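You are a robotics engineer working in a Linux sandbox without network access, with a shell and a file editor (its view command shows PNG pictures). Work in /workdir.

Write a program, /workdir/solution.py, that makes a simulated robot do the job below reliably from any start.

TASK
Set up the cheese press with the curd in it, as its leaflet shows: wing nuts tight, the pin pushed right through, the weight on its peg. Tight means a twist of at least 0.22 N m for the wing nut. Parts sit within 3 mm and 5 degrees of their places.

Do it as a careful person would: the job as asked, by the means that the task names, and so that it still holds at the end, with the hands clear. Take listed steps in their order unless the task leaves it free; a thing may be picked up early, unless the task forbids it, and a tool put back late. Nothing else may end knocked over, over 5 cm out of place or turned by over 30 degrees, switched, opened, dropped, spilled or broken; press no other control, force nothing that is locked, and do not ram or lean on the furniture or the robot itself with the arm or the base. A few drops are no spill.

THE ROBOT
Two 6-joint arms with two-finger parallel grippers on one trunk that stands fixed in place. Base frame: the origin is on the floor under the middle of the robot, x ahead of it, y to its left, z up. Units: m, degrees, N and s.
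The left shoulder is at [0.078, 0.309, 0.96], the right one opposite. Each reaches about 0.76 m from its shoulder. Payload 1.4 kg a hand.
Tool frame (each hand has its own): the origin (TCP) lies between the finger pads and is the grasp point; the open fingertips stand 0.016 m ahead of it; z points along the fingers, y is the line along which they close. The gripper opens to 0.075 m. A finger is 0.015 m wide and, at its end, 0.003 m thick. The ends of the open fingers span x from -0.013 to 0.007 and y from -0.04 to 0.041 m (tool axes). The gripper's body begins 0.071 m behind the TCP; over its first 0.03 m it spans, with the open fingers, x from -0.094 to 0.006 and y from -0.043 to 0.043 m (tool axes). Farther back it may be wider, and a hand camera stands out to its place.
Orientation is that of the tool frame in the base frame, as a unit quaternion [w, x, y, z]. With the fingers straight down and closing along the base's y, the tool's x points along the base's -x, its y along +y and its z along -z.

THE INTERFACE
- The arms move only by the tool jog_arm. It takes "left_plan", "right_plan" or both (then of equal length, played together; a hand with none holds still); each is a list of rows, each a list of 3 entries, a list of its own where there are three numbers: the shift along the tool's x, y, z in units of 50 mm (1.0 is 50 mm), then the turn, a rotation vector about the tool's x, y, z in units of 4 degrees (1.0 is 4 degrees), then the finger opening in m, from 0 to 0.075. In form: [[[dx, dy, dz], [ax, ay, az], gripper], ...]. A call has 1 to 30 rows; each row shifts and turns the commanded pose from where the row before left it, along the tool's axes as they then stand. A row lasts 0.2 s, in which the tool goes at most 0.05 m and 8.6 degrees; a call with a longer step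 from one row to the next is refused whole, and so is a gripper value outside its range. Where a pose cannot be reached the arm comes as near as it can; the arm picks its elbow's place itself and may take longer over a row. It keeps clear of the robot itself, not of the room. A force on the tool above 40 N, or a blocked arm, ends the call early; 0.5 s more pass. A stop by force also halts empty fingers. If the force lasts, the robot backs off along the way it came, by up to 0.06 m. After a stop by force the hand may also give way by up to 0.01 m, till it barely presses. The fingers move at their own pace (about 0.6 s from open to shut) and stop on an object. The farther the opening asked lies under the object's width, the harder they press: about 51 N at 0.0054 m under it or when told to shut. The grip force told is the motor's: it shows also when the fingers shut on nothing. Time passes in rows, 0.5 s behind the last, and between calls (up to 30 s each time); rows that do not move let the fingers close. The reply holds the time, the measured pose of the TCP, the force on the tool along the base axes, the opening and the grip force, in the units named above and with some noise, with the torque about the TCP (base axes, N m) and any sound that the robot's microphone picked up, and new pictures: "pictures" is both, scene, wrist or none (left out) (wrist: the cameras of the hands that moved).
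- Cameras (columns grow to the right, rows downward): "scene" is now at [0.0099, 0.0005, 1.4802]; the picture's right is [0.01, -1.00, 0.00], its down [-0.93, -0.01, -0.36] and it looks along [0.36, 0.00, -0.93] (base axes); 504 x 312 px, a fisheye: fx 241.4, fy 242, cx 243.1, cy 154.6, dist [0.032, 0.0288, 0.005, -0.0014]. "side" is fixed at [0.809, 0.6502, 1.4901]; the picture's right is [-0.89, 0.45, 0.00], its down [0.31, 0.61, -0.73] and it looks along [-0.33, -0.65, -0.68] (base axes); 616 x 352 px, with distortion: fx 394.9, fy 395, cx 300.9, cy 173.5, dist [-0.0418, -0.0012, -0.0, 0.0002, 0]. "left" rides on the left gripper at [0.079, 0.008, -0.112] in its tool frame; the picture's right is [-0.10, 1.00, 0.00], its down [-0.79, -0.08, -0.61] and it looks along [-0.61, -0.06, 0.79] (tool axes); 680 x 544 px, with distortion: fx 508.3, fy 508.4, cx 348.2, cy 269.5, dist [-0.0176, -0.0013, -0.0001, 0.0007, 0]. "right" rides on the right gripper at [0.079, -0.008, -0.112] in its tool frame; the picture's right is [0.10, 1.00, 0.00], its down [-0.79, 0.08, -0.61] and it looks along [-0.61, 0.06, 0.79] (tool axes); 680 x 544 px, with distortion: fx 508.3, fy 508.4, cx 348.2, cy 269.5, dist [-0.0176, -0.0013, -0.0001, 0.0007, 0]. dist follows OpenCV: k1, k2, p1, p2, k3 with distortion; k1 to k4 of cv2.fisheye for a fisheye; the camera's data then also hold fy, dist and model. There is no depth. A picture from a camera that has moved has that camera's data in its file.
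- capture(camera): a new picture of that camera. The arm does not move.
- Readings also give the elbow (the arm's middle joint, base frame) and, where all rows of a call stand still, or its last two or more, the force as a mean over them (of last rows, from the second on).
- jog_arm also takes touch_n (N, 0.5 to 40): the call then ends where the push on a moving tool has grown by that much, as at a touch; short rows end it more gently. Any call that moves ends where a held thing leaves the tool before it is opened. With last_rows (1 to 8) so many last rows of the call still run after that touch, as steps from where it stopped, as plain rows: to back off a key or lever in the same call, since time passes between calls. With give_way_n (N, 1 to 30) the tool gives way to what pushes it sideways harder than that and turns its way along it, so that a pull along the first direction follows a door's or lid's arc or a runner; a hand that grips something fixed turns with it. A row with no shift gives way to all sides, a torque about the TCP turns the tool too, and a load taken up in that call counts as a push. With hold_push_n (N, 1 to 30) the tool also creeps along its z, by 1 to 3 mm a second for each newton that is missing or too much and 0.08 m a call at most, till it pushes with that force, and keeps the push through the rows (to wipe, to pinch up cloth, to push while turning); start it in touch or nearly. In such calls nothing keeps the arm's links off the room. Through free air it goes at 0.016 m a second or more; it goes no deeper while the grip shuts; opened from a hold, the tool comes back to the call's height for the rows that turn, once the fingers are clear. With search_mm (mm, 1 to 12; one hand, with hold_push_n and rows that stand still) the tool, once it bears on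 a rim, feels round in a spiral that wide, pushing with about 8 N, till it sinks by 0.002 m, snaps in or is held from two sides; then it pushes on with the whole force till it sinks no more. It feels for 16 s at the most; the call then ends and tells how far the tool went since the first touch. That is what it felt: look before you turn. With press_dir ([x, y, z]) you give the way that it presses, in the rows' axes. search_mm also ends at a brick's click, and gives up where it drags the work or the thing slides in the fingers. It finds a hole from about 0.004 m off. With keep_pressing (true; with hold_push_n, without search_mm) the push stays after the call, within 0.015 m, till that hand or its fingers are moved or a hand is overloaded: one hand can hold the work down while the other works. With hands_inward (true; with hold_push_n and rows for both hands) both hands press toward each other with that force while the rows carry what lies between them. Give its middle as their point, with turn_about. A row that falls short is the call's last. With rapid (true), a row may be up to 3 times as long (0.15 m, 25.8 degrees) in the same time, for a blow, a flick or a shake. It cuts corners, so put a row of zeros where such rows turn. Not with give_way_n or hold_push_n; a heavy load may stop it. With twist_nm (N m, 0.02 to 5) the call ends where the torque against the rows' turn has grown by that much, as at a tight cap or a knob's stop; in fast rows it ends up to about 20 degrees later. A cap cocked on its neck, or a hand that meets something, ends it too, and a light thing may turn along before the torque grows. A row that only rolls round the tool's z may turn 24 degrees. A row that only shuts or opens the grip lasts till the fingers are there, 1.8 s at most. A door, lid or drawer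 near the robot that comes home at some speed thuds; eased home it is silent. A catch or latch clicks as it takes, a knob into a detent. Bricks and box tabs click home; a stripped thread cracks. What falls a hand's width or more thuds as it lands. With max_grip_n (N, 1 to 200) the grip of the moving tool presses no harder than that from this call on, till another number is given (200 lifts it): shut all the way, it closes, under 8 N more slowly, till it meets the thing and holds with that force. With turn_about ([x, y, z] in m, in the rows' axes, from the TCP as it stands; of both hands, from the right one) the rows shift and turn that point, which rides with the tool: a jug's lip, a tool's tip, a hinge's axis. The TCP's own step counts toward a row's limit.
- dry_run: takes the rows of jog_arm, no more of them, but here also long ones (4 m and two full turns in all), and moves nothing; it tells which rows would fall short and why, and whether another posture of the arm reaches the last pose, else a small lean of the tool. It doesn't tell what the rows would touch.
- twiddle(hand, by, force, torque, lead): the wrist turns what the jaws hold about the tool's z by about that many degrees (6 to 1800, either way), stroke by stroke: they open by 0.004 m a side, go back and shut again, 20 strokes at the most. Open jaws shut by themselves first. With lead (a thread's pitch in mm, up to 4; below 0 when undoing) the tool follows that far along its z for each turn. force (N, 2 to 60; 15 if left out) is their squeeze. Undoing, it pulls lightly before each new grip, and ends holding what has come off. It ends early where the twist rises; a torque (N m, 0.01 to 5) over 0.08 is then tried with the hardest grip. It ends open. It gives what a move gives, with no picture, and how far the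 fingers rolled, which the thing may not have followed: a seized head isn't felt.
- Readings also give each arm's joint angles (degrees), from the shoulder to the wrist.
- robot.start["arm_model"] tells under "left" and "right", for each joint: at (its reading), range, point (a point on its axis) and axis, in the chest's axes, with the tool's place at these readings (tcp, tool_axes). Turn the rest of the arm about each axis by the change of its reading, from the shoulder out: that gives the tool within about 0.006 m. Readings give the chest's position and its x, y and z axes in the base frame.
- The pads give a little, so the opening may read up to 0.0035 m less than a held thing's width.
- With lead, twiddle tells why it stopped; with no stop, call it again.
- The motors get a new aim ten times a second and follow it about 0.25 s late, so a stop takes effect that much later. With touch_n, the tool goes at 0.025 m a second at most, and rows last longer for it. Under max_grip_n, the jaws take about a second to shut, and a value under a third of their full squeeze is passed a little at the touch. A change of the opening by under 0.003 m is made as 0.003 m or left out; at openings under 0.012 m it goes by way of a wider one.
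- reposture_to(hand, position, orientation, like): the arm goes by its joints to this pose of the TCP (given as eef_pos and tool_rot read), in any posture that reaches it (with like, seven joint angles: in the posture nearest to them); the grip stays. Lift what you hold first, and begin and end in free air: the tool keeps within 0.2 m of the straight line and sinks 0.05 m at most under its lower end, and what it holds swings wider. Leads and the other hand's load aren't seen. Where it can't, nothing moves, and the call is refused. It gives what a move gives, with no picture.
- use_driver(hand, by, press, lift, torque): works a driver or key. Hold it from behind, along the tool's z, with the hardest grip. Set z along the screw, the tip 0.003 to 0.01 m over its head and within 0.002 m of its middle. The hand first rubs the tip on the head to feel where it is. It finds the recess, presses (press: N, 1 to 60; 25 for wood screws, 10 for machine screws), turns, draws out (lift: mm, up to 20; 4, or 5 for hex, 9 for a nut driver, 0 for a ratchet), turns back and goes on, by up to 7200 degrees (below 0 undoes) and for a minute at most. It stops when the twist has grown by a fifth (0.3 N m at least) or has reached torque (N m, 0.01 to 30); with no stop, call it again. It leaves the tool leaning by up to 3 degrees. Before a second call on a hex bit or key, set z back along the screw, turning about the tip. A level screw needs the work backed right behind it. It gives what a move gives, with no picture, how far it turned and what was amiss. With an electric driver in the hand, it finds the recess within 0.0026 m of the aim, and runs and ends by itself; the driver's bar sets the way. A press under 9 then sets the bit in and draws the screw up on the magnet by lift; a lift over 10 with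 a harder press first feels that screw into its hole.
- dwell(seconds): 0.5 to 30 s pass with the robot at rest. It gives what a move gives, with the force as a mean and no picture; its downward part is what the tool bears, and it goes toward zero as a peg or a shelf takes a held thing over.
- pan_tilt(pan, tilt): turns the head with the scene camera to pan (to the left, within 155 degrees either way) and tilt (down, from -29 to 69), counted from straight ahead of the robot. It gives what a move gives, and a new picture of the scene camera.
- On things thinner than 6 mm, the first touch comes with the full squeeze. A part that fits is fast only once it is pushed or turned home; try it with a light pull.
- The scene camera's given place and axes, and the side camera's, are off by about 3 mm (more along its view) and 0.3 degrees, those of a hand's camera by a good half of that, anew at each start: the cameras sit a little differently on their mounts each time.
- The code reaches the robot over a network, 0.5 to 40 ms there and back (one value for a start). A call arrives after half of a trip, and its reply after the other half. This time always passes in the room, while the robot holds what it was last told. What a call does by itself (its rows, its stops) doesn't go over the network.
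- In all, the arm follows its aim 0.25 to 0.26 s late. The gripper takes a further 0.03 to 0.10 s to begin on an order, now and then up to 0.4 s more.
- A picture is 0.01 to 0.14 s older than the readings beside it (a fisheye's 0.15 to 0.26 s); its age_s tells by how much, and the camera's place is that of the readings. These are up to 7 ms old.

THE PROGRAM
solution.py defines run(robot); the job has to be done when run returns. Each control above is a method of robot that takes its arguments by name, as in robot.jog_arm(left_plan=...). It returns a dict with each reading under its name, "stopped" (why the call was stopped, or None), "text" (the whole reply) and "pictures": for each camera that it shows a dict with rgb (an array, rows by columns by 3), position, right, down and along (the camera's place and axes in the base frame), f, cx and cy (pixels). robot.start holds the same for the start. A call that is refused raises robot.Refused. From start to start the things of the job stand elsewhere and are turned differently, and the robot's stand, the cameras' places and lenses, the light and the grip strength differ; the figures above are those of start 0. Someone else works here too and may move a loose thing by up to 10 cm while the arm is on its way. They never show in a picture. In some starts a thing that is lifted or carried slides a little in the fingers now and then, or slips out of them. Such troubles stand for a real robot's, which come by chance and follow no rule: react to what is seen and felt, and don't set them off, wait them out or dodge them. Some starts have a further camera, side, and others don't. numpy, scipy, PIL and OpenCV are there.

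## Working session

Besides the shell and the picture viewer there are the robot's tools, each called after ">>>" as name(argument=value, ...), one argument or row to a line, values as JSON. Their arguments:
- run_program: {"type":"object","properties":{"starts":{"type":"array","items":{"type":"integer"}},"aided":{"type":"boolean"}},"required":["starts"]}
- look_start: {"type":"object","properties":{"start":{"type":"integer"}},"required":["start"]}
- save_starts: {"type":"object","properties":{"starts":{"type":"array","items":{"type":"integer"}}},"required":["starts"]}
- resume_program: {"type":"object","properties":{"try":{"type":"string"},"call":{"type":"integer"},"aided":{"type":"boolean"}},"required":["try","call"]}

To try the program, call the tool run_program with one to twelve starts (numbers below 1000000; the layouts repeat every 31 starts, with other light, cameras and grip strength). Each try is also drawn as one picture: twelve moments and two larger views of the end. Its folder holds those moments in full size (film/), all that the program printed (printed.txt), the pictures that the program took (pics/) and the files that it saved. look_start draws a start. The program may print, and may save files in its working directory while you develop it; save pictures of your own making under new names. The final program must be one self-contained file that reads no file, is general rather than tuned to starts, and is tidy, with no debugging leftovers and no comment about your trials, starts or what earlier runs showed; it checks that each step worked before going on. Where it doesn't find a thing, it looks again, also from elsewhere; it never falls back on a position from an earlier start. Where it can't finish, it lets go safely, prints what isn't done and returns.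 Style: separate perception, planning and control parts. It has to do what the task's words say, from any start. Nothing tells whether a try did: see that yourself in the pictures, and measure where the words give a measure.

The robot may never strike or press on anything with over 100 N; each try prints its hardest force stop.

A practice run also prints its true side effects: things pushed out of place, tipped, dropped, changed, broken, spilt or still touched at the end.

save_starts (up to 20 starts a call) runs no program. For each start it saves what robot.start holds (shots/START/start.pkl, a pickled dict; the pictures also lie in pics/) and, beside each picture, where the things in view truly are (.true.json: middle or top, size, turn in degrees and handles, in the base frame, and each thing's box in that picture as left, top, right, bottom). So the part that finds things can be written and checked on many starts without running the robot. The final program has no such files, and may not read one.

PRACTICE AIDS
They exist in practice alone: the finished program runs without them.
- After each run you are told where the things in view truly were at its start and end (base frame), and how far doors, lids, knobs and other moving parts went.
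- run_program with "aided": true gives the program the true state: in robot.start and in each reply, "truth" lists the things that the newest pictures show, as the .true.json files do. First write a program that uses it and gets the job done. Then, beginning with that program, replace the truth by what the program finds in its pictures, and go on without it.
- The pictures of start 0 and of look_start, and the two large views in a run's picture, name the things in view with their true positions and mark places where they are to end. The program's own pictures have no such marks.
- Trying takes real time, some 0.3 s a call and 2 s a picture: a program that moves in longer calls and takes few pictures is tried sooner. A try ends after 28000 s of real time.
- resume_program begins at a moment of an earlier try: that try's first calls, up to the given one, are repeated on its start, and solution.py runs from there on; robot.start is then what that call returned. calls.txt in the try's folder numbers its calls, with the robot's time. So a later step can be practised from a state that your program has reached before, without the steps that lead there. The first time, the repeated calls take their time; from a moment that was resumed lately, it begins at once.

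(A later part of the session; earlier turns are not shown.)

```bash
cd /workdir; cp -r src tmp/src_before_pin; cat > tmp/e1.py <<'E'
import sys; sys.path.insert(0, '/workdir/dev')
from ed import *
# ---- space
sub('50', "self.chain = self.limb.chain\n        other =", "self.chain, self.postures = self.limb.chain, postures\n        other =")
sub('50', "    FAR = 0.04\n", "    FAR = 0.04\n    TRAVEL = np.array([0.5, 0.5, 0.4, 0.25, 0.2, 0.13])\n")
cut('50', "    def sweep(self", "def hand_probes", '''    def retreats(self, joints):
        """Postures with the hand drawn back, higher up and nearer to the shoulder."""
        tool = self.chain.tool(joints)
        inward = unit((self.chain.foot - tool[:3, 3]) * [1, 1, 0])
        tools = [shift(Z * up + inward * back) @ turn(np.cross(Z, inward) * swing * DEG, tool[:3, 3]) @ tool
                 for up, back, swing in ((0.05, 0, 0), (0.1, 0.03, 0), (0.1, 0, 20), (0.17, 0.06, 15), (0.24, 0.08, 30))]
        tools += [shift(Z * up) @ tool @ shift(-Z * back) for up, back in ((0, 0.05), (0, 0.09), (0.05, 0.08))]
        found = np.vstack([self.chain.solve(np.array(tools)), np.r_[joints[0], np.array([15, 75, 55, 90]) * DEG, joints[5]]])
        return found[self.chain.spare(found) > 2 * DEG]

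    def route(self, first, last, probes, margins=(0.018, 0.007)):
        """Postures to pass on the shortest free way between two, or None."""
        stops = np.array([first, last, *self.retreats(first), *self.retreats(last)])
        ends, spare = self.chain.tool(stops[:2])[:, :3, 3], self.room(stops[:2], probes) - 2 * MM
        travel = np.abs(stops[:, None] - stops) @ self.TRAVEL

        @functools.cache
        def free(leg, margin):
            path = np.linspace(*stops[list(leg)], int(travel[leg] / 0.015) + 2)
            away = norm(self.chain.tool(path)[:, None, :3, 3] - ends)
            return np.all(self.room(path, probes) > np.minimum(margin, np.min(spare + 11 * margin * away, axis=1)))

        for margin in margins:
            lengths = travel + 0.03
            while (before := dijkstra(lengths, indices=0, return_predecessors=True)[1])[1] >= 0:
                way = [1]
                while way[0]:
                    way.insert(0, before[way[0]])
                blocked = next((leg for leg in zip(way, way[1:]) if not free(leg, margin)), None)
                if not blocked:
                    return list(stops[way[1:]])
                lengths[blocked] = np.inf
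        return None


''')
sub('50', "return ordered[1:]\n\n\n\n", "return ordered[1:]\n\n\n")
sub('00', "from scipy.spatial import ConvexHull\n", "from scipy.sparse.csgraph import dijkstra\nfrom scipy.spatial import ConvexHull\n")

# ---- moves
cut('52', "FIRM_TWIST = 0.26", "def tool_costs", '''FIRM_TWIST = 0.26
AT_LEVER, IN_LEVER = 0.0295, 0.025
STANDING = spread_of([6, 6, 0.3], [0.25, 0.25, 4])
SEATED = spread_of([0.9, 0.9, 0.3], [0.15, 0.15, 0.35])
ON_THREAD = spread_of([0.3, 0.3, 1], [0.5, 0.5, 12])
IN_FORK = spread_of([2, 1, 0.15], [0.3, 0.05, 1])


class Seat:
    """Where a part belongs on another, in millimetres.

    The part comes from the way and is this deep in its fit when it sits; one stroke takes it in by its
    entry. A snug fit is felt for with a push, in newtons. The foci are what has to meet the fit, and the
    slack tells how little it matters if they are off. A drop is a height from which the part may be let go.
    Left to itself, the part makes the turn of its tipping.
    """

    def __init__(self, kind, host, place, depth, entry=0.7, push=0, foci=((0, 0, 0),), way=Z, drops=(0,), slack=1,
                 spread=SEATED, tipping=np.eye(4)):
        self.kind, self.host, self.way, self.depth, self.entry = kind, host, way, depth * MM, entry * MM
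        self.push, self.slack, self.spread, self.tipping = push, slack, spread, tipping
        self.pose = pose_of(rotation(align(Z, way)), np.array(place) * MM)
        self.foci, self.drops = np.array(foci) * MM, np.array(drops) * MM
        self.turns = symmetries("dish" if kind in ROUND + ("nut", "pin") else kind)
        self.thing = None


def seats():
    """The leaflet's steps in their order."""
    bridge, nut, lever = BRIDGE_TOP - 16, BRIDGE_TOP + THREAD, np.subtract(PIVOT, LEVER_HOLE)
    return [Seat("dish", "base", (PRESS_AXIS, 0, DECK), 7, 7.5),
            Seat("mould", "dish", (0, 0, 4), 4, 4.5),
            Seat("curd", "mould", (0, 0, 3), 49, 27, drops=(22, 26, 30), spread=spread_of([2, 2, 0.5], 0.5)),
            Seat("follower", "mould", (0, 0, 43), 9, 9.5),
            *[Seat("pillar", "base", (x, 0, DECK), ROD_TOP - DECK, push=2.5) for x in RODS],
            Seat("bridge", "base", (PRESS_AXIS, 0, bridge), ROD_TOP - bridge, push=2.5,
                 foci=grid(both(ROD_SPAN), [0], [0])),
            *[Seat("nut", "base", (x, 0, nut), ROD_TOP - nut, push=2.5, spread=ON_THREAD) for x in RODS],
            Seat("plunger", "bridge", (0, 0, -19), 35, push=2.5),
            Seat("lever", "bridge", (lever[0], 0, lever[1]), 22, 6, foci=[(LEVER_HOLE[0], 0, 0)], slack=(1.5, 1, 1),
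                 spread=IN_FORK, tipping=turn(Y * 2.75 * DEG, (0.009, 0, 0.039))),
            Seat("pin", "bridge", (PIVOT[0], -15.5, PIVOT[1]), 37, 7, foci=[(0, 0, -37)], way=-Y,
                 spread=spread_of([0.3, 1.5, 0.3], [0.5, 15, 0.5])),
            Seat("weight", "lever", (LEVER_PEG, 0, 22), 16, push=1.5)]


''')
cut('52', "def goal_of(", "    def way(self)", '''class Levelling:
    """The takes with which a hand can hold the lever while the other one pushes the pin."""

    def __init__(self, scene, postures, hand):
        lever, = scene.all("lever")
        space = Space(scene, hand, postures, [lever], scene.press())
        self.chain, self.pusher, self.takes = space.chain, space.other[0], []
        for pinch in LEVELLING_PINCHES:
            tools = pinch.takes[pinch.clear_of(lever.shape)]
            costs = pinch.cost + pick_costs(space, lever.pose()[None], tools, pinch.opening)[:, 0]
            self.takes += [Take(cost, hand, pinch, tool, tool) for cost, tool in zip(costs, tools) if cost < np.inf]
        self.joints = self.chain.solve(lever.pose() @ np.reshape([take.take for take in self.takes], (-1, 4, 4)))

    def table(self, pushing):
        """Costs by posture of the arm that pushes and by take."""
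        apart = self.pusher.apart(pushing, self.chain, self.joints)
        return [take.cost for take in self.takes] + np.interp(apart, [0.035, 0.045, 0.08], [60, 4, 0])

    def best(self, pushing):
        if not self.takes:
            raise Trouble("no hand can hold the lever")
        return self.takes[np.argmin(self.table(pushing[None])[0])]


class PinGoal(Goal):
    """There has to be room to twist the pin, and for the other hand to hold the lever."""

    def __init__(self, *args, **options):
        super().__init__(*args, **options)
        self.levellings = {}

    def table(self, space, holds, width):
        costs, helper = super().table(space, holds, width), other_than(space.limb.hand)
        costs = np.max([np.roll(costs, turns, axis=1) for turns in (-1, 0, 1)], axis=0)
        if helper not in self.levellings:
            self.levellings[helper] = Levelling(space.scene, space.postures, helper)
        rows, columns = np.nonzero(costs < np.inf)
        pushing = space.chain.solve(shift(self.stroke / 2) @ self.poses[columns] @ holds[rows])
        costs[rows, columns] += self.levellings[helper].table(pushing).min(axis=1, initial=60) / 2
        return costs


def goal_of(seat, host_pose):
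    way = spin(host_pose, seat.way)
    poses = shift(way * seat.drops[:, None])[:, None] @ host_pose @ seat.pose @ seat.turns
    return (PinGoal if seat.kind == "pin" else Goal)(poses.reshape(-1, 4, 4), way * (seat.depth + 0.015 - seat.drops[0]),
                                                     np.repeat(seat.drops / 0.008, len(seat.turns)), exact=True)


class Docking:
    """A held part on its way into its seat; its lift is how far it still has to go."""

    def __init__(self, space, thing, host, seat, width):
        self.thing, self.host, self.seat, self.trim = thing, host, seat, np.zeros(3)
        goal = goal_of(seat, host.pose())
        costs = goal.table(space, inverse(thing.local())[None], width)[0]
        if costs.min() == np.inf:
            raise Trouble(f"the {thing.kind} does not reach its place as it is held")
        drop, turned = divmod(np.argmin(costs), len(seat.turns))
        self.home, self.drop, self.eyes = seat.pose @ seat.turns[turned], seat.drops[drop], [thing.parent]

''')
cut('52', "    def errors(self, postures)", "    def sights(", '''    def offsets(self, postures):
        """How far each focus is from its place: along the way, and to the side."""
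        pose = inverse(self.host.pose()) @ self.thing.pose(postures)
        offsets = carry(pose, self.seat.foci) - carry(self.home, self.seat.foci)
        lifts = offsets @ self.seat.way
        return lifts, offsets - np.outer(lifts, self.seat.way)

    def errors(self, postures):
        """The part's lift, how far it is off to the side, and its tilt."""
        lifts, aside = self.offsets(postures)
        tilt = angle_between(self.thing.pose(postures)[:3, 2], self.pose(0)[:3, 2])
        return lifts.mean(), norm(aside / self.seat.slack).max(), tilt

    def missed(self, postures, rng):
        """The part has not gone in: the next stroke is aimed against the miss, and a little elsewhere."""
        miss = self.offsets(postures)[1].mean(axis=0).clip(-2 * MM, 2 * MM)
        self.trim = self.trim / 2 + spin(self.host.pose(), np.cross(self.seat.way, rng.normal(0, 0.3 * MM, 3)) - miss / 3)

    def settle(self, postures):
        """The part is let go: it stays about where it is held, but straight and down on its seat."""
        aside = self.offsets(postures)[1].mean(axis=0)
        self.thing.assume(self.seat.tipping @ shift(aside / 2) @ self.home, self.seat.spread, self.host,
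                          self.seat.foci.mean(axis=0))

''')

# ---- scene
sub('26', "    def locate(self, thing", '''    def confirm(self, thing, views):
        """Whether a part sits in the press as is assumed; if it sits otherwise, it counts as loose again."""
        self.follow(views, [*self.all("base"), thing], self.press())
        seated, fit = (thing.local(), thing.error.spread, thing.parent, thing.pivot), self.fit(thing, views)
        middle, axis = thing.middle(), thing.pose()[:3, 2]
        thing.assume(thing.local(), spread_of([2, 2, 4], 3), thing.parent)
        better = self.catch(thing, views, self.press()) > max(fit + 0.2, 0.5)
        if better and (norm(thing.middle() - middle) > 0.0035 or angle_between(thing.pose()[:3, 2], axis) > 5 * DEG):
            thing.assume(thing.pose(), LOCATED)
            return False
        thing.assume(*seated)
        return True

    def locate(self, thing''')

# ---- rig
sub('70', """so the command leads by that much. A sway rocks the
    joints to and fro, which lets a part find its own way along a fit.""", """so the command leads by that much. A hum shakes the
    joints free of it, which lets a part find its own way along a fit.""")
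sub('70', "    ROCK = np.array([1, 1, -1, 1, 1, 1])\n", "")
cut('70', "    def hum_rows(", "    def scrub_rows", '''    def hum_rows(self, centres, size, to_come=0):
        """Rows that shake about each command in turn; that fades unless there are more beats to come."""
        beats = to_come + np.arange(len(centres))[::-1]
        shakes = np.outer(np.minimum(size, 0.45 + 0.11 * beats) * (-1) ** beats, self.HUM * self.friction.lead())
        return [row for command in (*(centres + shakes), centres[-1]) for row in self.rows_to(command)]

    def wriggle_rows(self, tool, centre, force):
        """Rows that keep up a force at a point while the hand twists to and fro about the force's line."""
        angles = 15 * DEG * np.tile([0.5, 1, 0.5, 0, -0.5, -1, -0.5, 0], 3)
        path = self.reaching(turn(unit(force) * angles[:, None], centre) @ tool)
        return self.glide_rows(path, [self.exerting(joints, force, centre) for joints in path])

''')
sub('70', "    def learn(self, noise):\n        \"\"\"To be called", '''    def twist(self, centre, way):
        """The torque about an axis that the joints' lag is sure to give beyond their friction."""
        rates = np.linalg.solve(self.chain.screws(self.joints()), np.r_[np.cross(centre, way), way]) * self.STIFFNESS
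        doubt = norm(rates * [0.1, 0.25, 0.25, 0.25, 0.25, 0.25]) * DEG
        return rates @ (self.aim - self.posture.read) - min(2 * doubt, 0.18)

    def learn(self, noise):
        """To be called''')
cut('70', "    def hum(self, centres", "    def settle(", '''    def ease(self, arm, first, last, step=0.003, size=1.0):
        """A straight move that gives way to a light touch."""
        shares = np.r_[np.linspace(0, 1, len(arm.line(first, last, step)) + 1)[1:], np.ones(7)]
        centres = arm.centres(between(first, last, shares))
        for beats in np.array_split(np.arange(len(shares)), 1 + (len(shares) - 1) // 28):
            self.send({arm: arm.hum_rows(centres[beats], size, len(shares) - 1 - beats[-1])})

''')
cut('70', "    def centres(self", "    def hum_rows", '''    def centres(self, tools):
        """The commands about which the arm hums to be at these poses."""
        self.play = np.zeros(6)
        return np.array([self.command_for(joints, np.zeros(6)) for joints in self.reaching(tools)])

''')
cut('70', "    def sway(self", "    def scrub(self", "")
sub('70', "def scrub(self, arm, tool, focus, way, push=2.5)", "def scrub(self, arm, tool, focus, way, push)")
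cut('70', "    def twist(self, arm)", "    def grip(", "")
E
python tmp/e1.py
cat > src/80_hands.py <<'E'


class Hands:
    """What the two hands can do with the things of a scene."""

    PARK = np.array([-22, 4, 98, 75, 90, 0]) * DEG

    def __init__(self, robot):
        self.rig, self.docking = Rig(robot), None
        self.arms = self.rig.arms
        self.scene = Scene({hand: arm.limb for hand, arm in self.arms.items()})

    def space(self, arm, **options):
        return Space(self.scene, arm.hand, self.rig.postures(), **options)

    def partner(self, arm):
        return self.arms[other_than(arm.hand)]

    def move(self, arm, joints, close=()):
        """Goes round what is in the way."""
        probes = hand_probes(max(arm.gap, arm.opening), self.scene.held(arm.hand))
        stops = self.space(arm, close=[*close, *self.nearby(arm, probes)]).route(arm.joints(), joints, probes)
        if stops is None:
            raise Trouble(f"the {arm.hand} arm finds no free way")
        self.rig.travel(arm, stops)

    def nearby(self, arm, probes):
        points = carry(arm.tool(), probes)
        return [thing for thing in self.scene.things if thing.parent not in HANDS
                and thing.shape.distance(carry(inverse(thing.pose()), points)).min() < 0.01]

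    def park(self, *arms):
        for arm in arms or self.arms.values():
            if effort(arm.joints(), self.PARK) > 0.15:
                self.move(arm, self.PARK)

    def parked(self):
        """The postures of the arms when they are out of each other's way."""
        return {hand: Posture(arm.limb, self.PARK, 0, WIDE_OPEN) for hand, arm in self.arms.items()}

    # ---- Looking ----

    def look_round(self, count):
        """Pictures of the whole table from both hands, taken from above whatever may stand on it."""
        scene, views = self.scene, []
        cells = np.pad(scene.cells(0.03), ((0, 0), (0, 1)), constant_values=TABLE_TOP + 0.02)
        middle = np.mean([board.middle()[1] for board in scene.all("board")])
        for hand, arm in self.arms.items():
            arm.opening = WIDE_OPEN
            own = cells[((cells[:, 1] - middle) * arm.limb.side > -0.12) & (cells[:, 0] < 0.77)]
            for joints in survey_postures(self.space(arm), self.rig.lenses[hand], own, arm.joints(), count, scene.rng):
                with contextlib.suppress(Trouble):
                    self.move(arm, joints)
                    views.append(self.rig.look(hand))
            self.park(arm)
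        return views

    def watch(self, arm, points, eyes, distances, later=(), screens=()):
        """Takes the hand's camera to where it shows the points, across the way in which the eyes look."""
        probes = hand_probes(WIDE_OPEN)
        if self.nearby(arm, probes):
            self.park(arm)
        arm.opening, screens = WIDE_OPEN, [*screens, *self.partner(arm).posture.bodies()]
        for joints in viewpoints(self.space(arm, later=later), self.rig.lenses[arm.hand], points, screens, eyes,
                                 self.scene.rng, distances)[:10]:
            if self.space(arm).route(arm.joints(), joints, probes, [0.018]):
                try:
                    self.move(arm, joints)
                    return True
                except Trouble:
                    self.park(arm)
        return False

    def inspect(self, thing, radius):
        """Looks for a thing from two or three sides, within a radius of where it was."""
        middle, views = thing.middle(), []
        arm = min(self.arms.values(), key=lambda arm: (bool(self.scene.held(arm.hand)), norm(arm.chain.foot - middle)))
        self.park(self.partner(arm))
        points = np.vstack([carry(thing.pose(), at_most(thing.shape.sparse, 24)[0]),
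                            middle + grid(*[both(radius / 2)] * 2, [0])])
        screens = [(t.shape, t.pose(self.rig.postures())) for t in self.scene.things
                   if t is not thing and t.kind != "board"]
        far = 0.2 + 0.6 * (radius + thing.shape.reach)
        for count in range(3):
            if self.watch(arm, points, [view.pose()[:3, 3] for view in views], (far, far + 0.1), screens=screens):
                views.append(self.rig.look(arm.hand))
            if count and views and self.scene.locate(thing, views, radius):
                return True
        return False

    # ---- Taking and letting go ----

    def track(self, arm, thing):
        """Looks at a thing in front of the hand; False if it is no longer there."""
        views = [self.rig.look(arm.hand)]
        self.scene.follow(views, [*self.scene.all("base"), thing] if thing.parent else [thing])
        return self.scene.fit(thing, views) > 0.45 or self.scene.catch(thing, views) > 0.33

    def reach_for(self, arm, thing, take):
        """Brings the open fingers round a thing; False if it is no longer where it was."""
        def tool():
            return thing.pose() @ take.take

        def miss(short):
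            return norm(carry(arm.tool(), stroke.focus) - carry(stroke.before(tool(), short), stroke.focus))

        if not self.scene.held(other_than(arm.hand)):
            self.park(self.partner(arm))
        arm.opening = take.pinch.opening
        self.move(arm, arm.reaching(tool() @ shift(-Z * BACK)), [thing])
        if not self.track(arm, thing):
            return False
        thing.recentre()
        stroke = Stroke(arm.chain, tool(), tool()[:3, 2], grid([0], both(arm.opening / 2), [FINGERTIP]), 0.028)
        for allowed in np.linspace(2, 4, 8) * MM:
            self.rig.stroke(arm, stroke, tool(), stroke.length)
            if not self.track(arm, thing):
                return False
            if miss(stroke.length) < allowed + MM:
                self.rig.stroke(arm, stroke, tool())
                if not self.track(arm, thing) or miss(0) < allowed:
                    return True
                self.rig.glide(arm, stroke.before(tool(), BACK))
        raise Trouble(f"the fingers do not get round the {thing.kind}")

    def shut_on(self, arm, thing, take, force):
        tool = arm.tool()
        self.rig.grip(arm, 0, force)
        take.attach(thing, tool, arm.gap)

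    def holds(self, arm):
        """Whether the hand's camera shows its part between the fingers."""
        thing = self.scene.held(arm.hand)
        return self.scene.catch(thing, [self.rig.look(arm.hand)], [thing]) > 0.3

    def pick(self, thing, take):
        """Takes a thing and lifts it; False if it is no longer where it was."""
        arm = self.arms[take.hand]
        if not self.reach_for(arm, thing, take):
            return False
        self.shut_on(arm, thing, take, SQUEEZE.get(thing.kind, 25))
        arm.burden = BURDEN.get(thing.kind, 0)
        self.rig.advance(arm, Z * BACK, 0.008)
        if not self.holds(arm):
            raise Trouble(f"the {thing.kind} is not in the hand as it should be")
        return True

    def let_go(self, arm):
        """Eases the grip, opens the fingers a little and draws them back."""
        width, arm.burden = arm.gap, 0
        self.rig.relax(arm)
        for spare in (0.003, 0.006, 0.009, 0.016) if width > 0.04 else (0.016,):
            self.rig.grip(arm, min(WIDE_OPEN, width + spare))
        self.rig.advance(arm, -0.035 * arm.tool()[:3, 2], 0.007)

    def put_down(self, arm, stage):
        thing = self.scene.held(arm.hand)
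        costs = stage.table(self.space(arm, close=self.scene.press()), inverse(thing.local())[None], arm.gap)[0]
        if costs.min() == np.inf:
            raise Trouble(f"the {thing.kind} cannot be put down as it is held")
        pose = stage.poses[np.argmin(costs)]
        tool = shift(-Z * 0.002) @ pose @ inverse(thing.local())
        self.move(arm, arm.reaching(shift(Z * 0.032) @ tool), [thing])
        stroke = Stroke(arm.chain, tool, -Z, carry(thing.local(), thing.shape.middle)[None], 0.016)
        self.rig.stroke(arm, stroke, tool, stroke.length)
        self.scene.follow([self.rig.look(arm.hand)], [thing])
        self.rig.stroke(arm, stroke, shift(-Z * 0.002) @ pose @ inverse(thing.local()))
        thing.assume(pose, FREE)
        self.let_go(arm)

    def drag(self, base, take, way):
        """Pulls the base by a rod; False if it is no longer where it was."""
        arm = self.arms[take.hand]
        if not self.reach_for(arm, base, take):
            return False
        self.rig.grip(arm, 0, SQUEEZE["base"])
        path = arm.line(arm.tool(), shift(way) @ arm.tool(), 0.008)
        extras = [arm.exerting(joints, 5 * unit(way), arm.chain.tool(joints)[:3, 3]) for joints in path]
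        self.rig.send({arm: arm.glide_rows(path, extras) + arm.still(1)}, may_stop=True)
        self.let_go(arm)
        return True

    # ---- Fitting parts ----

    def present(self, arm, seat):
        """Brings the held part in front of its seat."""
        scene = self.scene
        self.docking = docking = Docking(self.space(arm, close=scene.press()), scene.held(arm.hand),
                                         scene.all(seat.host)[0], seat, arm.gap)
        self.move(arm, arm.reaching(docking.tool(seat.depth + 0.02)), scene.press())
        self.measure(14)
        self.rig.glide(arm, docking.tool(seat.depth + 0.015))
        self.attend(arm)

    def attend(self, arm):
        """Brings the other hand's camera to where it sees the part meet its fit."""
        scene, docking, postures = self.scene, self.docking, self.rig.postures()
        last = docking.tool(docking.drop)
        later = np.nan_to_num(arm.chain.solve(np.array([last, last @ shift(-Z * 0.035)])))
        screens = [(t.shape, t.pose(postures)) for t in scene.press() + [docking.thing]]
        watching = self.watch(self.partner(arm), docking.sights(scene.press()), [arm.limb.camera.pose(postures)[:3, 3]],
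                              (0.22, 0.48), later, screens)
        docking.eyes = HANDS if watching else [arm.hand]
        self.measure(14)

    def measure(self, reach=8):
        """Looks how the held part stands to its seat."""
        scene, thing = self.scene, self.docking.thing
        views, things = [self.rig.look(hand) for hand in self.docking.eyes], scene.press() + [thing]
        scene.follow(views, [*scene.all("base"), thing], things, (reach, reach // 2))
        for doubted in (*scene.all("base"), thing):
            if scene.fit(doubted, views) < 0.4 and scene.catch(doubted, views, things) < 0.22:
                raise Trouble(f"the {doubted.kind} is not where it should be")
        scene.follow(views, things, things, (3, 3))
        return self.docking.errors(self.rig.postures())

    def enter(self, arm):
        """Lines the part up in front of its fit and makes the stroke that brings it in."""
        def tool():
            return shift(docking.trim) @ docking.tool(max(seat.depth - seat.entry, docking.drop - 0.5 * MM))

        docking, seat = self.docking, self.docking.seat
        stroke = Stroke(arm.chain, tool(), -docking.way(), carry(docking.thing.local(), seat.foci), seat.entry + 0.011)
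        self.rig.stroke(arm, stroke, tool(), seat.entry + 0.011)
        self.measure()
        for allowed in np.linspace(1, 1.8, 4) * MM + norm(docking.trim):
            self.rig.stroke(arm, stroke, tool(), seat.entry + 0.007)
            if self.measure()[1] < allowed:
                break
        self.rig.stroke(arm, stroke, tool())
        if seat.push:
            self.rig.scrub(arm, tool(), stroke.focus, stroke.way, seat.push)

    def sink(self, arm):
        """Works the part along its fit for as long as it goes, only a little at a time till it is surely in."""
        docking, depth = self.docking, self.docking.seat.depth
        last, (lift, aside, _) = depth + 0.5 * MM, self.measure()
        while docking.drop + 0.0015 < lift < last - MM and aside < 0.003:
            bite, size = (0.06, 1) if lift < depth - 0.004 else (0.007, 0.8)
            self.rig.ease(arm, docking.tool(lift), docking.tool(max(docking.drop - 0.003, lift - bite)), 0.003, size)
            last, (lift, aside, _) = lift, self.measure()
        return lift, aside

    def insert(self, arm):
        """Brings the part in, as far as it is to go before it is let go."""
        depth, end = self.docking.seat.depth, self.docking.drop
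        for allowed in np.linspace(1.8, 3, 8) * MM:
            self.enter(arm)
            lift, aside = self.sink(arm)
            if lift < end + np.clip((depth - end) / 5, 0.002, 0.006) and aside < allowed:
                return
            self.docking.missed(self.rig.postures(), self.scene.rng)
            self.back_out(arm)
        raise Trouble(f"the {self.docking.thing.kind} does not go into its place")

    def back_out(self, arm):
        docking, depth = self.docking, self.docking.seat.depth
        if docking.thing.kind == "pin" and docking.errors(self.rig.postures())[0] < depth - 0.003:
            self.wriggle(arm, depth)
        lift, aside, _ = docking.errors(self.rig.postures())
        if lift < depth + 0.01 and aside < 0.02:
            self.rig.advance(arm, docking.way() * (depth + 0.012 - lift))

    def leave(self, arm):
        """Lets go of a part in its seat, and looks whether it stays there."""
        docking, self.docking = self.docking, None
        docking.settle(self.rig.postures())
        try:
            self.let_go(arm)
        except Trouble:
            self.park(self.partner(arm), arm)
        if not self.scene.confirm(docking.thing, [self.rig.look(hand) for hand in docking.eyes]):
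            raise Trouble(f"the {docking.thing.kind} does not sit well")

    # ---- The pin ----

    def wriggle_rows(self, arm, push):
        lift = self.docking.errors(self.rig.postures())[0]
        return arm.wriggle_rows(self.docking.tool(lift), self.docking.pose(lift)[:3, 3], -push * self.docking.way())

    def wriggle(self, arm, end):
        """Twists the pin along its tight fit to a lift, or as far as it goes; a plain push would shove the press."""
        lifts = [self.measure()[0]]
        sense = np.sign(lifts[0] - end)
        while sense * (lifts[-1] - end) > 0 and (len(lifts) < 4 or sense * (lifts[-4] - lifts[-1]) > MM):
            self.rig.send({arm: self.wriggle_rows(arm, sense * PIN_PUSH)})
            lifts.append(self.measure()[0])
        self.rig.relax(arm)
        return lifts[-1]

    def start_pin(self, arm):
        """Brings the pin through the first cheek of the fork, up to the lever."""
        for _ in range(8):
            self.enter(arm)
            if self.measure()[1] < 0.002 and self.wriggle(arm, AT_LEVER) < self.docking.seat.depth - 0.004:
                return
            self.docking.missed(self.rig.postures(), self.scene.rng)
            self.back_out(arm)
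        raise Trouble("the pin does not find the hole in the fork")

    def thread_lever(self, arm):
        """The other hand holds the lever level, and shifts it to and fro till the pin finds its hole."""
        def level(shifts):
            lowered = shift(np.outer(shifts, X) - Z * MM) @ turn(-Y * 1.2 * DEG, seat.foci[0])
            return bridge.pose() @ seat.pose @ lowered @ inverse(lever.local())

        helper, (lever,), bridge = self.partner(arm), self.scene.all("lever"), self.docking.host
        seat = next(seat for seat in seats() if seat.kind == "lever")
        take = Levelling(self.scene, self.rig.postures(), helper.hand).best(arm.joints())
        if not self.reach_for(helper, lever, take):
            raise Trouble("the lever is not in its fork")
        self.shut_on(helper, lever, take, 10)
        try:
            lever.error.spread = spread_of(0.6, 0.2)
            self.scene.follow([self.rig.look(helper.hand)], [lever])
            for sweep in np.minimum(np.arange(7) * 0.75, 3) * MM:
                self.rig.settle(helper, level([0])[0])
                centres = helper.centres(level(sweep * np.sin(np.linspace(0, 2 * np.pi, 24))))
                self.rig.send({arm: self.wriggle_rows(arm, PIN_PUSH), helper: helper.hum_rows(centres, 0.9)})
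                if self.measure()[0] < IN_LEVER:
                    break
        finally:
            threaded = self.docking.errors(self.rig.postures())[0] < IN_LEVER
            lever.assume(seat.pose if threaded else seat.tipping @ seat.pose, PINNED if threaded else seat.spread,
                         bridge, seat.foci[0])
            self.let_go(helper)

    def insert_pin(self, arm):
        """Works the pin through the fork and the lever till its head meets the fork."""
        pin = self.docking.thing
        pin.assume(pin.local(), spread_of(0.7, 0.6), arm.hand, pin.pivot)
        self.start_pin(arm)
        lift = AT_LEVER
        for _ in range(4):
            if lift > IN_LEVER:
                with contextlib.suppress(Trouble):
                    self.thread_lever(arm)
                self.attend(arm)
            lift = self.wriggle(arm, -MM)
            if lift < 0.0025:
                return
        raise Trouble("the pin does not go right through")

    # ---- The wing nuts ----

    def screw(self, nut, take, angle):
        """One stroke on a nut; True once it is down on the bridge and tight."""
        arm, rig = self.arms[take.hand], self.rig
        if not self.reach_for(arm, nut, take):
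            raise Trouble("the nut is not on its rod")
        rig.grip(arm, 0, 15)
        start, gap = arm.tool(), nut.local()[2, 3] - BRIDGE_TOP * MM
        axis = pose_of(nut.parent.pose()[:3, :3], nut.pose()[:3, 3])
        step = (7.4 if gap > MM else 3.5) * DEG
        tight = False
        if not rig.wind(arm, start, axis, np.linspace(0, angle, int(angle / step) + 2)[1:], twist_nm=0.2):
            tight = gap < 0.0025 and self.firm(arm, axis)
        turned = -rotation_vector(arm.tool() @ inverse(start))[2]
        turned = (turned + np.pi / 2) % (2 * np.pi) - np.pi / 2
        nut.assume(nut.local() @ shift(-Z * turned * PITCH * MM / (2 * np.pi)) @ turn(-Z * turned), ON_THREAD, nut.parent)
        self.scene.follow([rig.look(arm.hand)], [nut.parent, nut])
        self.let_go(arm)
        return tight

    def firm(self, arm, axis):
        """Goes on turning in small steps; True once the twist is well beyond what is asked for."""
        self.rig.grip(arm, 0, 200)
        start = arm.tool()
        for angle in np.arange(1, 20, 1.2) * DEG:
            if not self.rig.wind(arm, start, axis, [angle]):
                break
            if arm.twist(axis[:3, 3], -axis[:3, 2]) > FIRM_TWIST:
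                return True
        return False

    # ---- After a mishap ----

    def disengage(self):
        """Takes the hands away from whatever they touch; a part that is still held stays in its hand."""
        for arm in sorted(self.arms.values(), key=lambda arm: bool(self.scene.held(arm.hand))):
            thing = self.scene.held(arm.hand)
            with contextlib.suppress(Trouble):
                if thing and not self.holds(arm) and arm.gap < 0.003:
                    self.scene.things.remove(thing)
                    self.let_go(arm)
                elif thing and self.docking:
                    self.docking.eyes = [arm.hand]
                    self.back_out(arm)
                elif not thing and not arm.opening:
                    self.let_go(arm)
            with contextlib.suppress(Trouble):
                self.park(arm)
        self.docking = None
        self.park()

    def unload(self, arm):
        """Puts the held part on a free place: as it should stand if that can be done, else as it is held."""
        thing = self.scene.held(arm.hand)
        mover = Mover(self.scene, self.rig.postures(), thing)
        try:
            self.put_down(arm, mover.staging())
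        except Trouble:
            if not thing.parent:
                raise
            self.put_down(arm, mover.as_held())
E
cat > src/90_job.py <<'E'


# ======================================================================================
# The job
# ======================================================================================

class Job:
    """The leaflet's steps, each checked and tried again if it goes wrong."""

    TRIES = 5

    def __init__(self, robot):
        self.hands, self.seats = Hands(robot), seats()
        self.rig, self.scene, self.done = self.hands.rig, self.hands.scene, 0

    def steps(self):
        """Pairs of a step's name and of what does it."""
        steps = [("finding the parts", self.survey), ("clearing the base", self.clear_base),
                 ("bringing the base within reach", self.bring_base)]
        for seat in self.seats:
            steps.append((f"fitting the {seat.kind}", functools.partial(self.install, seat)))
            if seat.kind == "nut":
                steps.append(("tightening the nut", functools.partial(self.tighten, seat)))
        return steps + [("taking the hands clear", self.hands.park)]

    def attempt(self, name, step):
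        for _ in range(self.TRIES):
            try:
                step()
                return True
            except (Trouble, ValueError) as trouble:
                print(f"While {name}: {trouble}.")
                self.recover()
        return False

    def recover(self):
        """Empties and parks the hands, and finds the press again."""
        for _ in range(3):
            try:
                self.hands.disengage()
                if self.done:
                    self.find_base()
                for hand, arm in self.hands.arms.items():
                    if self.scene.held(hand):
                        self.hands.unload(arm)
                return self.hands.park()
            except (Trouble, ValueError) as trouble:
                print(f"While clearing up: {trouble}.")

    # ---- Finding things ----

    def survey(self):
        hands, scene = self.hands, self.scene
        scene.unseen_height = 0.16
        hands.park()
        head_view = self.rig.look_from_head(*next(self.rig.head_turns))
        scene.learn_table(head_view)
        scene.learn_things(head_view, hands.look_round(8))
        if not scene.all("base"):
            raise Trouble("the base is not to be seen")
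        scene.unseen_height = 0
        for thing in scene.things:
            thing.recentre()

    def review(self):
        """Looks over the whole table again, for what has been missed, moved or dropped."""
        self.hands.park()
        self.scene.unseen_height = 0.12
        try:
            views = self.hands.look_round(7)
        finally:
            self.scene.unseen_height = 0
        self.scene.review(views)

    def find(self, kind, place):
        """The loose part of a kind that lies nearest to a place, seen from close by."""
        for _ in range(3):
            for thing in sorted(set(self.scene.all(kind)) & set(self.scene.loose()), key=lambda t: norm(t.middle() - place)):
                if self.hands.inspect(thing, 0.04) or self.hands.inspect(thing, 0.14):
                    return thing
                self.scene.things.remove(thing)
            self.review()
        raise Trouble(f"the {kind} is not to be seen")

    def find_base(self):
        base, = self.scene.all("base")
        if not any(self.hands.inspect(base, radius) for radius in (0.06, 0.15, 0.15)):
            raise Trouble("the base is not to be seen")

    # ---- The steps ----

    def clear_base(self):
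        """Puts aside what lies on the base."""
        for kind, place in [(thing.kind, thing.middle()) for thing in self.scene.on_base()]:
            thing = self.find(kind, place)
            mover = Mover(self.scene, self.hands.parked(), thing)
            stage = mover.staging()
            take, = mover.takes(thing.pose()[None], stage)
            if take.hand and thing in self.scene.on_base():
                if not self.hands.pick(thing, take):
                    raise Trouble(f"the {kind} has been moved")
                self.hands.put_down(self.hands.arms[take.hand], stage)

    def bring_base(self):
        base, = self.scene.all("base")
        drag = Drag(self.scene, base)
        for _ in range(6):
            for rod, way, after in drag.plan(self.scene.loose()):
                take = drag.grasp(self.hands.parked(), rod, way, after)
                if take.hand:
                    break
            else:
                return
            if self.hands.drag(base, take, way):
                base.assume(after, LEVEL)
            self.hands.park()
            self.find_base()

    def fetch(self, seat):
        """Takes a part in a way in which it reaches its seat; tells the arm that holds it."""
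        hands, scene = self.hands, self.scene
        host = scene.all(seat.host)[0]
        place = carry(host.pose(), seat.pose[:3, 3])
        for _ in range(6):
            thing = self.find(seat.kind, place)
            take, goal = Mover(scene, hands.parked(), thing).plan(goal_of(seat, host.pose()))
            if hands.pick(thing, take):
                if goal.exact:
                    return hands.arms[take.hand]
                hands.put_down(hands.arms[take.hand], goal)
            place = thing.middle()
        raise Trouble(f"the {seat.kind} cannot be brought to its place")

    def install(self, seat):
        hands, (base,) = self.hands, self.scene.all("base")
        base.assume(levelled(base.pose()), STANDING)
        arm = self.fetch(seat)
        thing = self.scene.held(arm.hand)
        hands.present(arm, seat)
        (hands.insert_pin if seat.kind == "pin" else hands.insert)(arm)
        hands.leave(arm)
        seat.thing = thing

    def tighten(self, seat):
        turning = Turning(self.scene, self.hands.parked(), seat)
        for _ in range(40):
            if self.hands.screw(seat.thing, *turning.take(seat.thing)):
                return
        raise Trouble("the nut does not get tight")


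def run(robot):
    job = Job(robot)
    steps = job.steps()
    while job.done < len(steps) and job.attempt(*steps[job.done]):
        job.done += 1
    if job.done < len(steps):
        print("Not done: " + ", ".join(name for name, _ in steps[job.done:]) + ".")
    else:
        print("The press is set up.")
E
cat > tmp/e2.py <<'E'
import sys; sys.path.insert(0, '/workdir/dev')
from ed import *
sub('52', "AT_LEVER, IN_LEVER", "PIN_PUSH = 2.6\nAT_LEVER, IN_LEVER")
sub('52', "IN_FORK = spread_of([2, 1, 0.15], [0.3, 0.05, 1])\n", "IN_FORK = spread_of([2, 1, 0.15], [0.3, 0.05, 1])\nPINNED = spread_of([0.3, 0.6, 0.3], [0.5, 0.8, 1.5])\n")
sub('52', '"curd": 4.8, "weight": 45}', '"curd": 4.8, "pin": 18, "weight": 45}')
sub('52', "    def stages(self, count):\n        \"\"\"Poses of the part on free and level places within reach.\"\"\"", "    def stages(self, count, downs=None):\n        \"\"\"Poses of the part on free and level places within reach.\"\"\"")
sub('52', "for down in STAGE_RESTS.get(", "for down in downs or STAGE_RESTS.get(")
sub('52', "    def plan(self, goal):", '''    def as_held(self):
        """The goal of lowering the part to the table without turning it upright."""
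        return Goal(self.stages(200, [-self.thing.pose(self.postures)[2, :3]]), Z * 0.03)

    def plan(self, goal):''')
sub('52', "def rod_tops(base):", '''def levelled(pose):
    """The nearest pose that stands flat on the table."""
    return pose_of(rotation(Z * np.arctan2(pose[1, 0], pose[0, 0])), [*pose[:2, 3], TABLE_TOP])


def rod_tops(base):''')
sub('26', "    def ground(self, places):", '''    def on_base(self):
        """The loose parts that lie on the base or lean on it."""
        base, = self.all("base")
        deck = box(both(148), both(63), (DECK - 2, ROD_TOP))
        return [thing for thing in self.loose() if thing.kind not in FLAT
                and deck.distance(carry(inverse(base.pose()) @ thing.pose(), thing.shape.points)).min() < 0]

    def ground(self, places):''')
sub('70', "        self.lenses = {", "        self.head_turns = itertools.cycle([(0, 62), (8, 55), (-8, 68)])\n        self.lenses = {")
sub('70', "def look_from_head(self, pan=0, tilt=62)", "def look_from_head(self, pan, tilt)")
sub('70', '''            self.note(self.robot.jog_arm(**{arm.hand + "_plan": rows[first:first + 30] for arm, rows in plans.items()},
                                         pictures="none", **options))
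            reason = self.reading["stopped"] or "out of reach" in self.reading["text"] and "out of reach"
''', '''            call = {arm.hand + "_plan": rows[first:first + 30] for arm, rows in plans.items()}
            try:
                self.note(self.robot.jog_arm(**call, pictures="none", **options))
                reason = self.reading["stopped"] or "out of reach" in self.reading["text"] and "out of reach"
            except self.robot.Refused as refusal:
                reason = str(refusal)
''')
E
python tmp/e2.py; grep -n "under = slab" -B3 -A3 src/26_scene.py; python --version
```

```text
33-        heights = np.full(len(places), TABLE_TOP)
34-        for thing in self.all("board") + self.all("base"):
35-            slab = thing.shape.solids[0]
36:            under = slab.distance(carry(inverse(thing.pose()), np.c_[places, heights * 0 + TABLE_TOP + MM])) < 0
37-            heights[under] = TABLE_TOP + slab.corners[:, 2].max()
38-        return heights
39-
Python 3.13.15
```

```bash
cd /workdir; export OMP_NUM_THREADS=1 OPENBLAS_NUM_THREADS=1; cat > tmp/e3.py <<'E'
import sys; sys.path.insert(0, '/workdir/dev')
from ed import *
sub('26', "heights * 0 + TABLE_TOP + MM]", "heights * 0 + TABLE_TOP + 0.007]")
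sub('70', "        self.head_turns = itertools.cycle([(0, 62), (8, 55), (-8, 68)])\n", "")
sub('90', "self.rig.look_from_head(*next(self.rig.head_turns))", "self.rig.look_from_head(*self.HEAD_TURNS[self.mishaps % 3])")
sub('90', "    TRIES = 5\n", "    TRIES = 5\n    HEAD_TURNS = ((0, 62), (8, 55), (-8, 68))\n")
sub('90', "self.rig, self.scene, self.done = self.hands.rig, self.hands.scene, 0", "self.rig, self.scene = self.hands.rig, self.hands.scene\n        self.done = self.mishaps = 0")
sub('90', '''{trouble}.")
                self.recover()''', '''{trouble}.")
                self.mishaps += 1
                self.recover()''')
H = 'dev/harness.py'
sub(H, "next((k, v.index(o)) for k, v in PINCHES.items() if o in v))", "next((k, v.index(o)) for k, v in _PIN.items() if o in v))")
sub(H, "else PINCHES[p[1]][p[2]]", "else _PIN[p[1]][p[2]]")
sub(H, "_G = globals()\n", "_G = globals(); _PIN = dict(PINCHES, N=NUT_PINCHES, L=LEVELLING_PINCHES)\n")
sub(H, "(' -> stage' if r[1] else '')", "('' if r[1].exact else ' -> stage')")
sub(H, "trace(Rig, 'twist', lambda s, r, arm: f'    twist {r} lag {(arm.aim - arm.posture.read)[5]/DEG:.1f}')", "trace(Arm, 'twist', lambda s, r, *a: f'    twist {r:.2f} read {_S[\"job\"].rig.reading[s.hand + \"_wrist_torque\"][2]} lag {(s.aim - s.posture.read)/DEG}')")
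cut(H, "trace(Hands, 'measure'", "trace(Rig, 'grip'", '''trace(Hands, 'measure', lambda s, r, *a, **k: f'  {_S["last"]} lift {r[0]/MM:.1f}/{s.docking.seat.depth/MM:.0f} aside {s.docking.offsets(s.rig.postures())[1].ravel()/MM} tilt {r[2]/DEG:.1f} inhand {s.docking.thing.error.value[:3]/MM}{s.docking.thing.error.value[3:]/DEG} base {s.scene.all("base")[0].error.value[[0, 1, 5]] / [MM, MM, DEG]}')
trace(Scene, 'confirm', lambda s, r, t, v: f'confirm {t.kind} {r} fit {s.fit(t, v):.2f} local {t.local()[:3, 3] / MM}')
trace(Levelling, 'best', lambda s, r, q: f'level {r.hand} pinch {LEVELLING_PINCHES.index(r.pinch)} cost {r.cost:.1f} with gap {s.table(q[None]).min():.1f}')
trace(Turning, 'take', lambda s, r, nut: f'turn {r[0].hand} pinch {NUT_PINCHES.index(r[0].pinch)} cost {r[0].cost * r[1] - 8:.1f} tilt {angle_between(r[0].take[:3, 2], -Z)/DEG:.0f} angle {r[1]/DEG:.0f}')
trace(Rig, 'settle', lambda s, r, arm, tool: f'    settle {(arm.tool() - tool)[:3, 3]/MM}')
''')
sub(H, "def say(*a): print(f'{now():.0f}', *a, flush=True)", "_print = print\ndef say(*a): _print(f'{now():.0f}', *a, flush=True)\ndef print(*a, **k): say('!!', *a) if 'job' in _S and not k else _print(*a, **k)")
sub('dev/dry.py', "job, label, extra = G['Job'](robot), 'survey', {}", "job, label, extra = G['Job'](robot), 'survey', {}; job.done = 1")
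sub('dev/dry.py', "('TROUBLE', 'NO VIEW', 'stage', 'not done', 'again')", "os.environ.get('SHOW', '!!,NO VIEW,stage,level').split(',')")
sub('dev/dry.py', "    G['Rig'].scrub = lambda *a: None\n", "    G['Rig'].scrub = lambda *a: None; G['Arm'].twist = lambda *a: 1\n")
E
python tmp/e3.py; cat > dev/x_run.py <<'E'
UNTIL = 99
def run(robot):
    job, label, extra = begin(robot); steps = job.steps()[:UNTIL]; Job.TRIES = 3
    while job.done < len(steps) and job.attempt(*steps[job.done]):
        job.done += 1; checkpoint(f'{job.done}{steps[job.done - 1][0].split()[-1]}')
    say('END', job.done, 'of', len(steps), 'mishaps', job.mishaps)
E
cat > dev/x_cache.py <<'E'
def run(robot):
    job, label, extra = begin(robot)
    dump((job, 'survey', {}), f'/workdir/tmp/j/survey_start{robot.n}/ck.pkl')
    job.clear_base(); job.bring_base(); job.hands.park(); job.done = 3; job.rig.reading = {k: v for k, v in job.rig.reading.items() if k != 'pictures'}
    dump((job, 'base', {}), f'/workdir/tmp/j/base_start{robot.n}/ck.pkl')
    b = job.scene.all('base')[0].pose(); print(b[:2, 3] / MM, rotation_vector(b)[2] / DEG // 1, 'near', job.scene.table.near // MM, norm(rod_tops(b)[:, None, :2] - [(.06, .3), (.06, -.3)]).min(axis=1) // MM, end=' ')
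E
./build.sh dev/harness.py dev/x_cache.py; time tmp/two.sh dev/dry.py 2>&1 | cut -c1-200
```

```text
[ 426.06 -142.56] -67.0 near 306.0 [417. 401.] --- 0: t 38 cpu 2 done 0
[420.9 -45.9] -78.0 near 326.0 [402. 424.] --- 1: t 65 cpu 5 done 0
[406.7  75.8] 10.0 near 253.0 [334. 451.] --- 2: t 34 cpu 2 done 0
[444.3  97.2] 31.0 near 294.0 [385. 463.] --- 3: t 62 cpu 10 done 0
[385.3  -6.3] 129.0 near 249.0 [450. 395.] --- 4: t 121 cpu 13 done 0
[413.6 -47.6] -90.0 near 298.0 [417. 406.] --- 5: t 40 cpu 2 done 0
[415.7  33.1] 95.0 near 326.0 [422. 411.] --- 6: t 155 cpu 16 done 0
[ 441.5 -190. ] 3.0 near 294.0 [277. 447.] --- 7: t 63 cpu 6 done 0
[414.3  26.4] -118.0 near 298.0 [442. 433.] --- 8: t 63 cpu 5 done 0
[ 473.1 -143.7] -1.0 near 326.0 [329. 490.] --- 9: t 38 cpu 7 done 0
[395.7  77.2] -103.0 near 302.0 [375. 424.] --- 11: t 35 cpu 3 done 0
[ 440.7 -135.7] 2.0 near 294.0 [302. 463.] --- 12: t 60 cpu 9 done 0
[443.66  86.06] -1.0 near 298.0 [335. 485.] --- 14: t 36 cpu 6 done 0
[397.   73.9] -136.0 near 249.0 [447. 398.] --- 15: t 33 cpu 2 done 0
[384.7 -33.6] 83.0 near 298.0 [341. 434.] --- 16: t 36 cpu 2 done 0
[ 451.4 -239. ] 16.0 near 298.0 [273. 447.] --- 18: t 38 cpu 2 done 0
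Traceback (most recent call last):
  File "/workdir/dev/dry.py", line 39, in dry
    try: G['run'](robot)
         ~~~~~~~~^^^^^^^
  File "solution.py", line 2980, in run
    job.clear_base(); job.bring_base(); job.hands.park(); job.done = 3; job.rig.reading = {k: v for k, v in job.rig.reading.items() if k != 'pictures'}
                      ~~~~~~~~~~~~~~^^
  File "solution.py", line 2826, in bring_base
    self.hands.park()
    ~~~~~~~~~~~~~~~^^
  File "solution.py", line 2337, in park
    self.move(arm, self.PARK)
    ~~~~~~~~~^^^^^^^^^^^^^^^^
  File "solution.py", line 2326, in move
    raise Trouble(f"the {arm.hand} arm finds no free way")
sol.Trouble: the left arm finds no free way

--- 19: t 72 cpu 11 done 0
[420.5 -63.5] -91.0 near 342.0 [433. 404.] --- 20: t 34 cpu 2 done 0
[405.8  81.5] 12.0 near 249.0 [332. 447.] --- 21: t 34 cpu 2 done 0
[ 408.2 -190.8] -91.0 near 249.0 [420. 352.] --- 26: t 31 cpu 2 done 0
[ 363.7 -140.5] -118.0 near 246.0 [450. 301.] --- 27: t 88 cpu 9 done 0
[402. -12.] 108.0 near 298.0 [418. 418.] --- 28: t 64 cpu 5 done 0
[467.3 -73.9] 122.0 near 334.0 [488. 465.] --- 29: t 167 cpu 20 done 0
[401.6 -21.5] 104.0 near 302.0 [404. 426.] --- 30: t 64 cpu 6 done 0
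real	1m28.369s
user	2m40.223s
sys	0m4.374s
```

```bash
cd /workdir; export OMP_NUM_THREADS=1 OPENBLAS_NUM_THREADS=1; ./build.sh dev/harness.py dev/x_t.py; python dev/dry.py -v 19 2>&1 | grep -v stroke | tail -12 | cut -c1-260
```

```text
42   reach True miss [-0.06  0.02 -0.09]
43   grip left gap 7.0 force 0.0
58 inspect base True at [461.93  90.29 819.57] yaw -128.7 tilt 0.0
58 drag left rod -124 way [-32.36 -23.51  -0.  ] cost 7.7 z 60 from [461.98  90.28] -128.7 to [433.81  63.52] -126.3
65   reach True miss [ 0.03  0.01 -0.03]
67   grip left gap 7.0 force 0.0
72 !! the left arm finds no free way
72 !! left [ 35.21  57.27  65.49  64.99 115.72 -77.85] 0.023 0.023 [] room [8.7] dist 10.42092708095565 rod [8.7] arm [158.24] tool in base [[ -0.44  -0.12  -0.89]
 [-89.47   1.05  82.82]] park [40.]
72 !! right [-22.     4.27  98.07  74.65  89.97  -0.08] 0.023 0.023 [] room [40.] dist 40.0 rod [379.55] arm [83.11] tool in base [[ -0.02   0.06  -1.  ]
 [450.38 165.32 250.18]] park [40.]
--- 19: t 72 cpu 12 done 0
```

```bash
cd /workdir; export OMP_NUM_THREADS=1 OPENBLAS_NUM_THREADS=1; cat > tmp/e4.py <<'E'
import sys; sys.path.insert(0, '/workdir/dev')
from ed import *
cut('80', "    def drag(self", "    # ---- Fitting", '''    def drag(self, base, take, way, after):
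        """Pulls the base by a rod, unless it is no longer where it was."""
        arm = self.arms[take.hand]
        if not self.reach_for(arm, base, take):
            return
        self.rig.grip(arm, 0, SQUEEZE["base"])
        last = shift(way) @ arm.tool()
        path = arm.line(arm.tool(), last, 0.008)
        extras = [arm.exerting(joints, 5 * unit(way), arm.chain.tool(joints)[:3, 3]) for joints in path]
        self.rig.send({arm: arm.glide_rows(path, extras) + arm.still(1)}, may_stop=True)
        base.assume(levelled(shift((arm.tool() - last)[:3, 3]) @ after), LEVEL)
        self.let_go(arm)

''')
sub('90', '''            if self.hands.drag(base, take, way):
                base.assume(after, LEVEL)
''', '''            self.hands.drag(base, take, way, after)
''')
E
python tmp/e4.py; ./build.sh dev/harness.py dev/x_cache.py; LAY="19 9" tmp/two.sh dev/dry.py 2>&1 | cut -c1-200; ./build.sh dev/harness.py dev/x_run.py; time LAY="2 4" tmp/two.sh dev/dry.py /workdir/tmp/j/base_start@/ck.pkl | cut -c1-200
```

```text
[442.65  87.73] -119.0 near 298.0 [453. 441.] --- 19: t 118 cpu 19 done 0
[ 466.04 -310.11] 56.0 near 326.0 [356. 435.] --- 9: t 127 cpu 11 done 0
!! While fitting the pillar: the pillar does not reach its place as it is held.
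!! While fitting the pillar: the pillar does not reach its place as it is held.
!! While fitting the pillar: the pillar does not reach its place as it is held.
!! While fitting the pillar: the pillar does not reach its place as it is held.
--- 2: t 435 cpu 9 done 5
!! While tightening the nut: no hand can turn the nut.
!! While tightening the nut: no hand can turn the nut.
!! While tightening the nut: no hand can turn the nut.
--- 4: t 572 cpu 10 done 8
real	0m11.317s
user	0m21.371s
sys	0m0.150s
```

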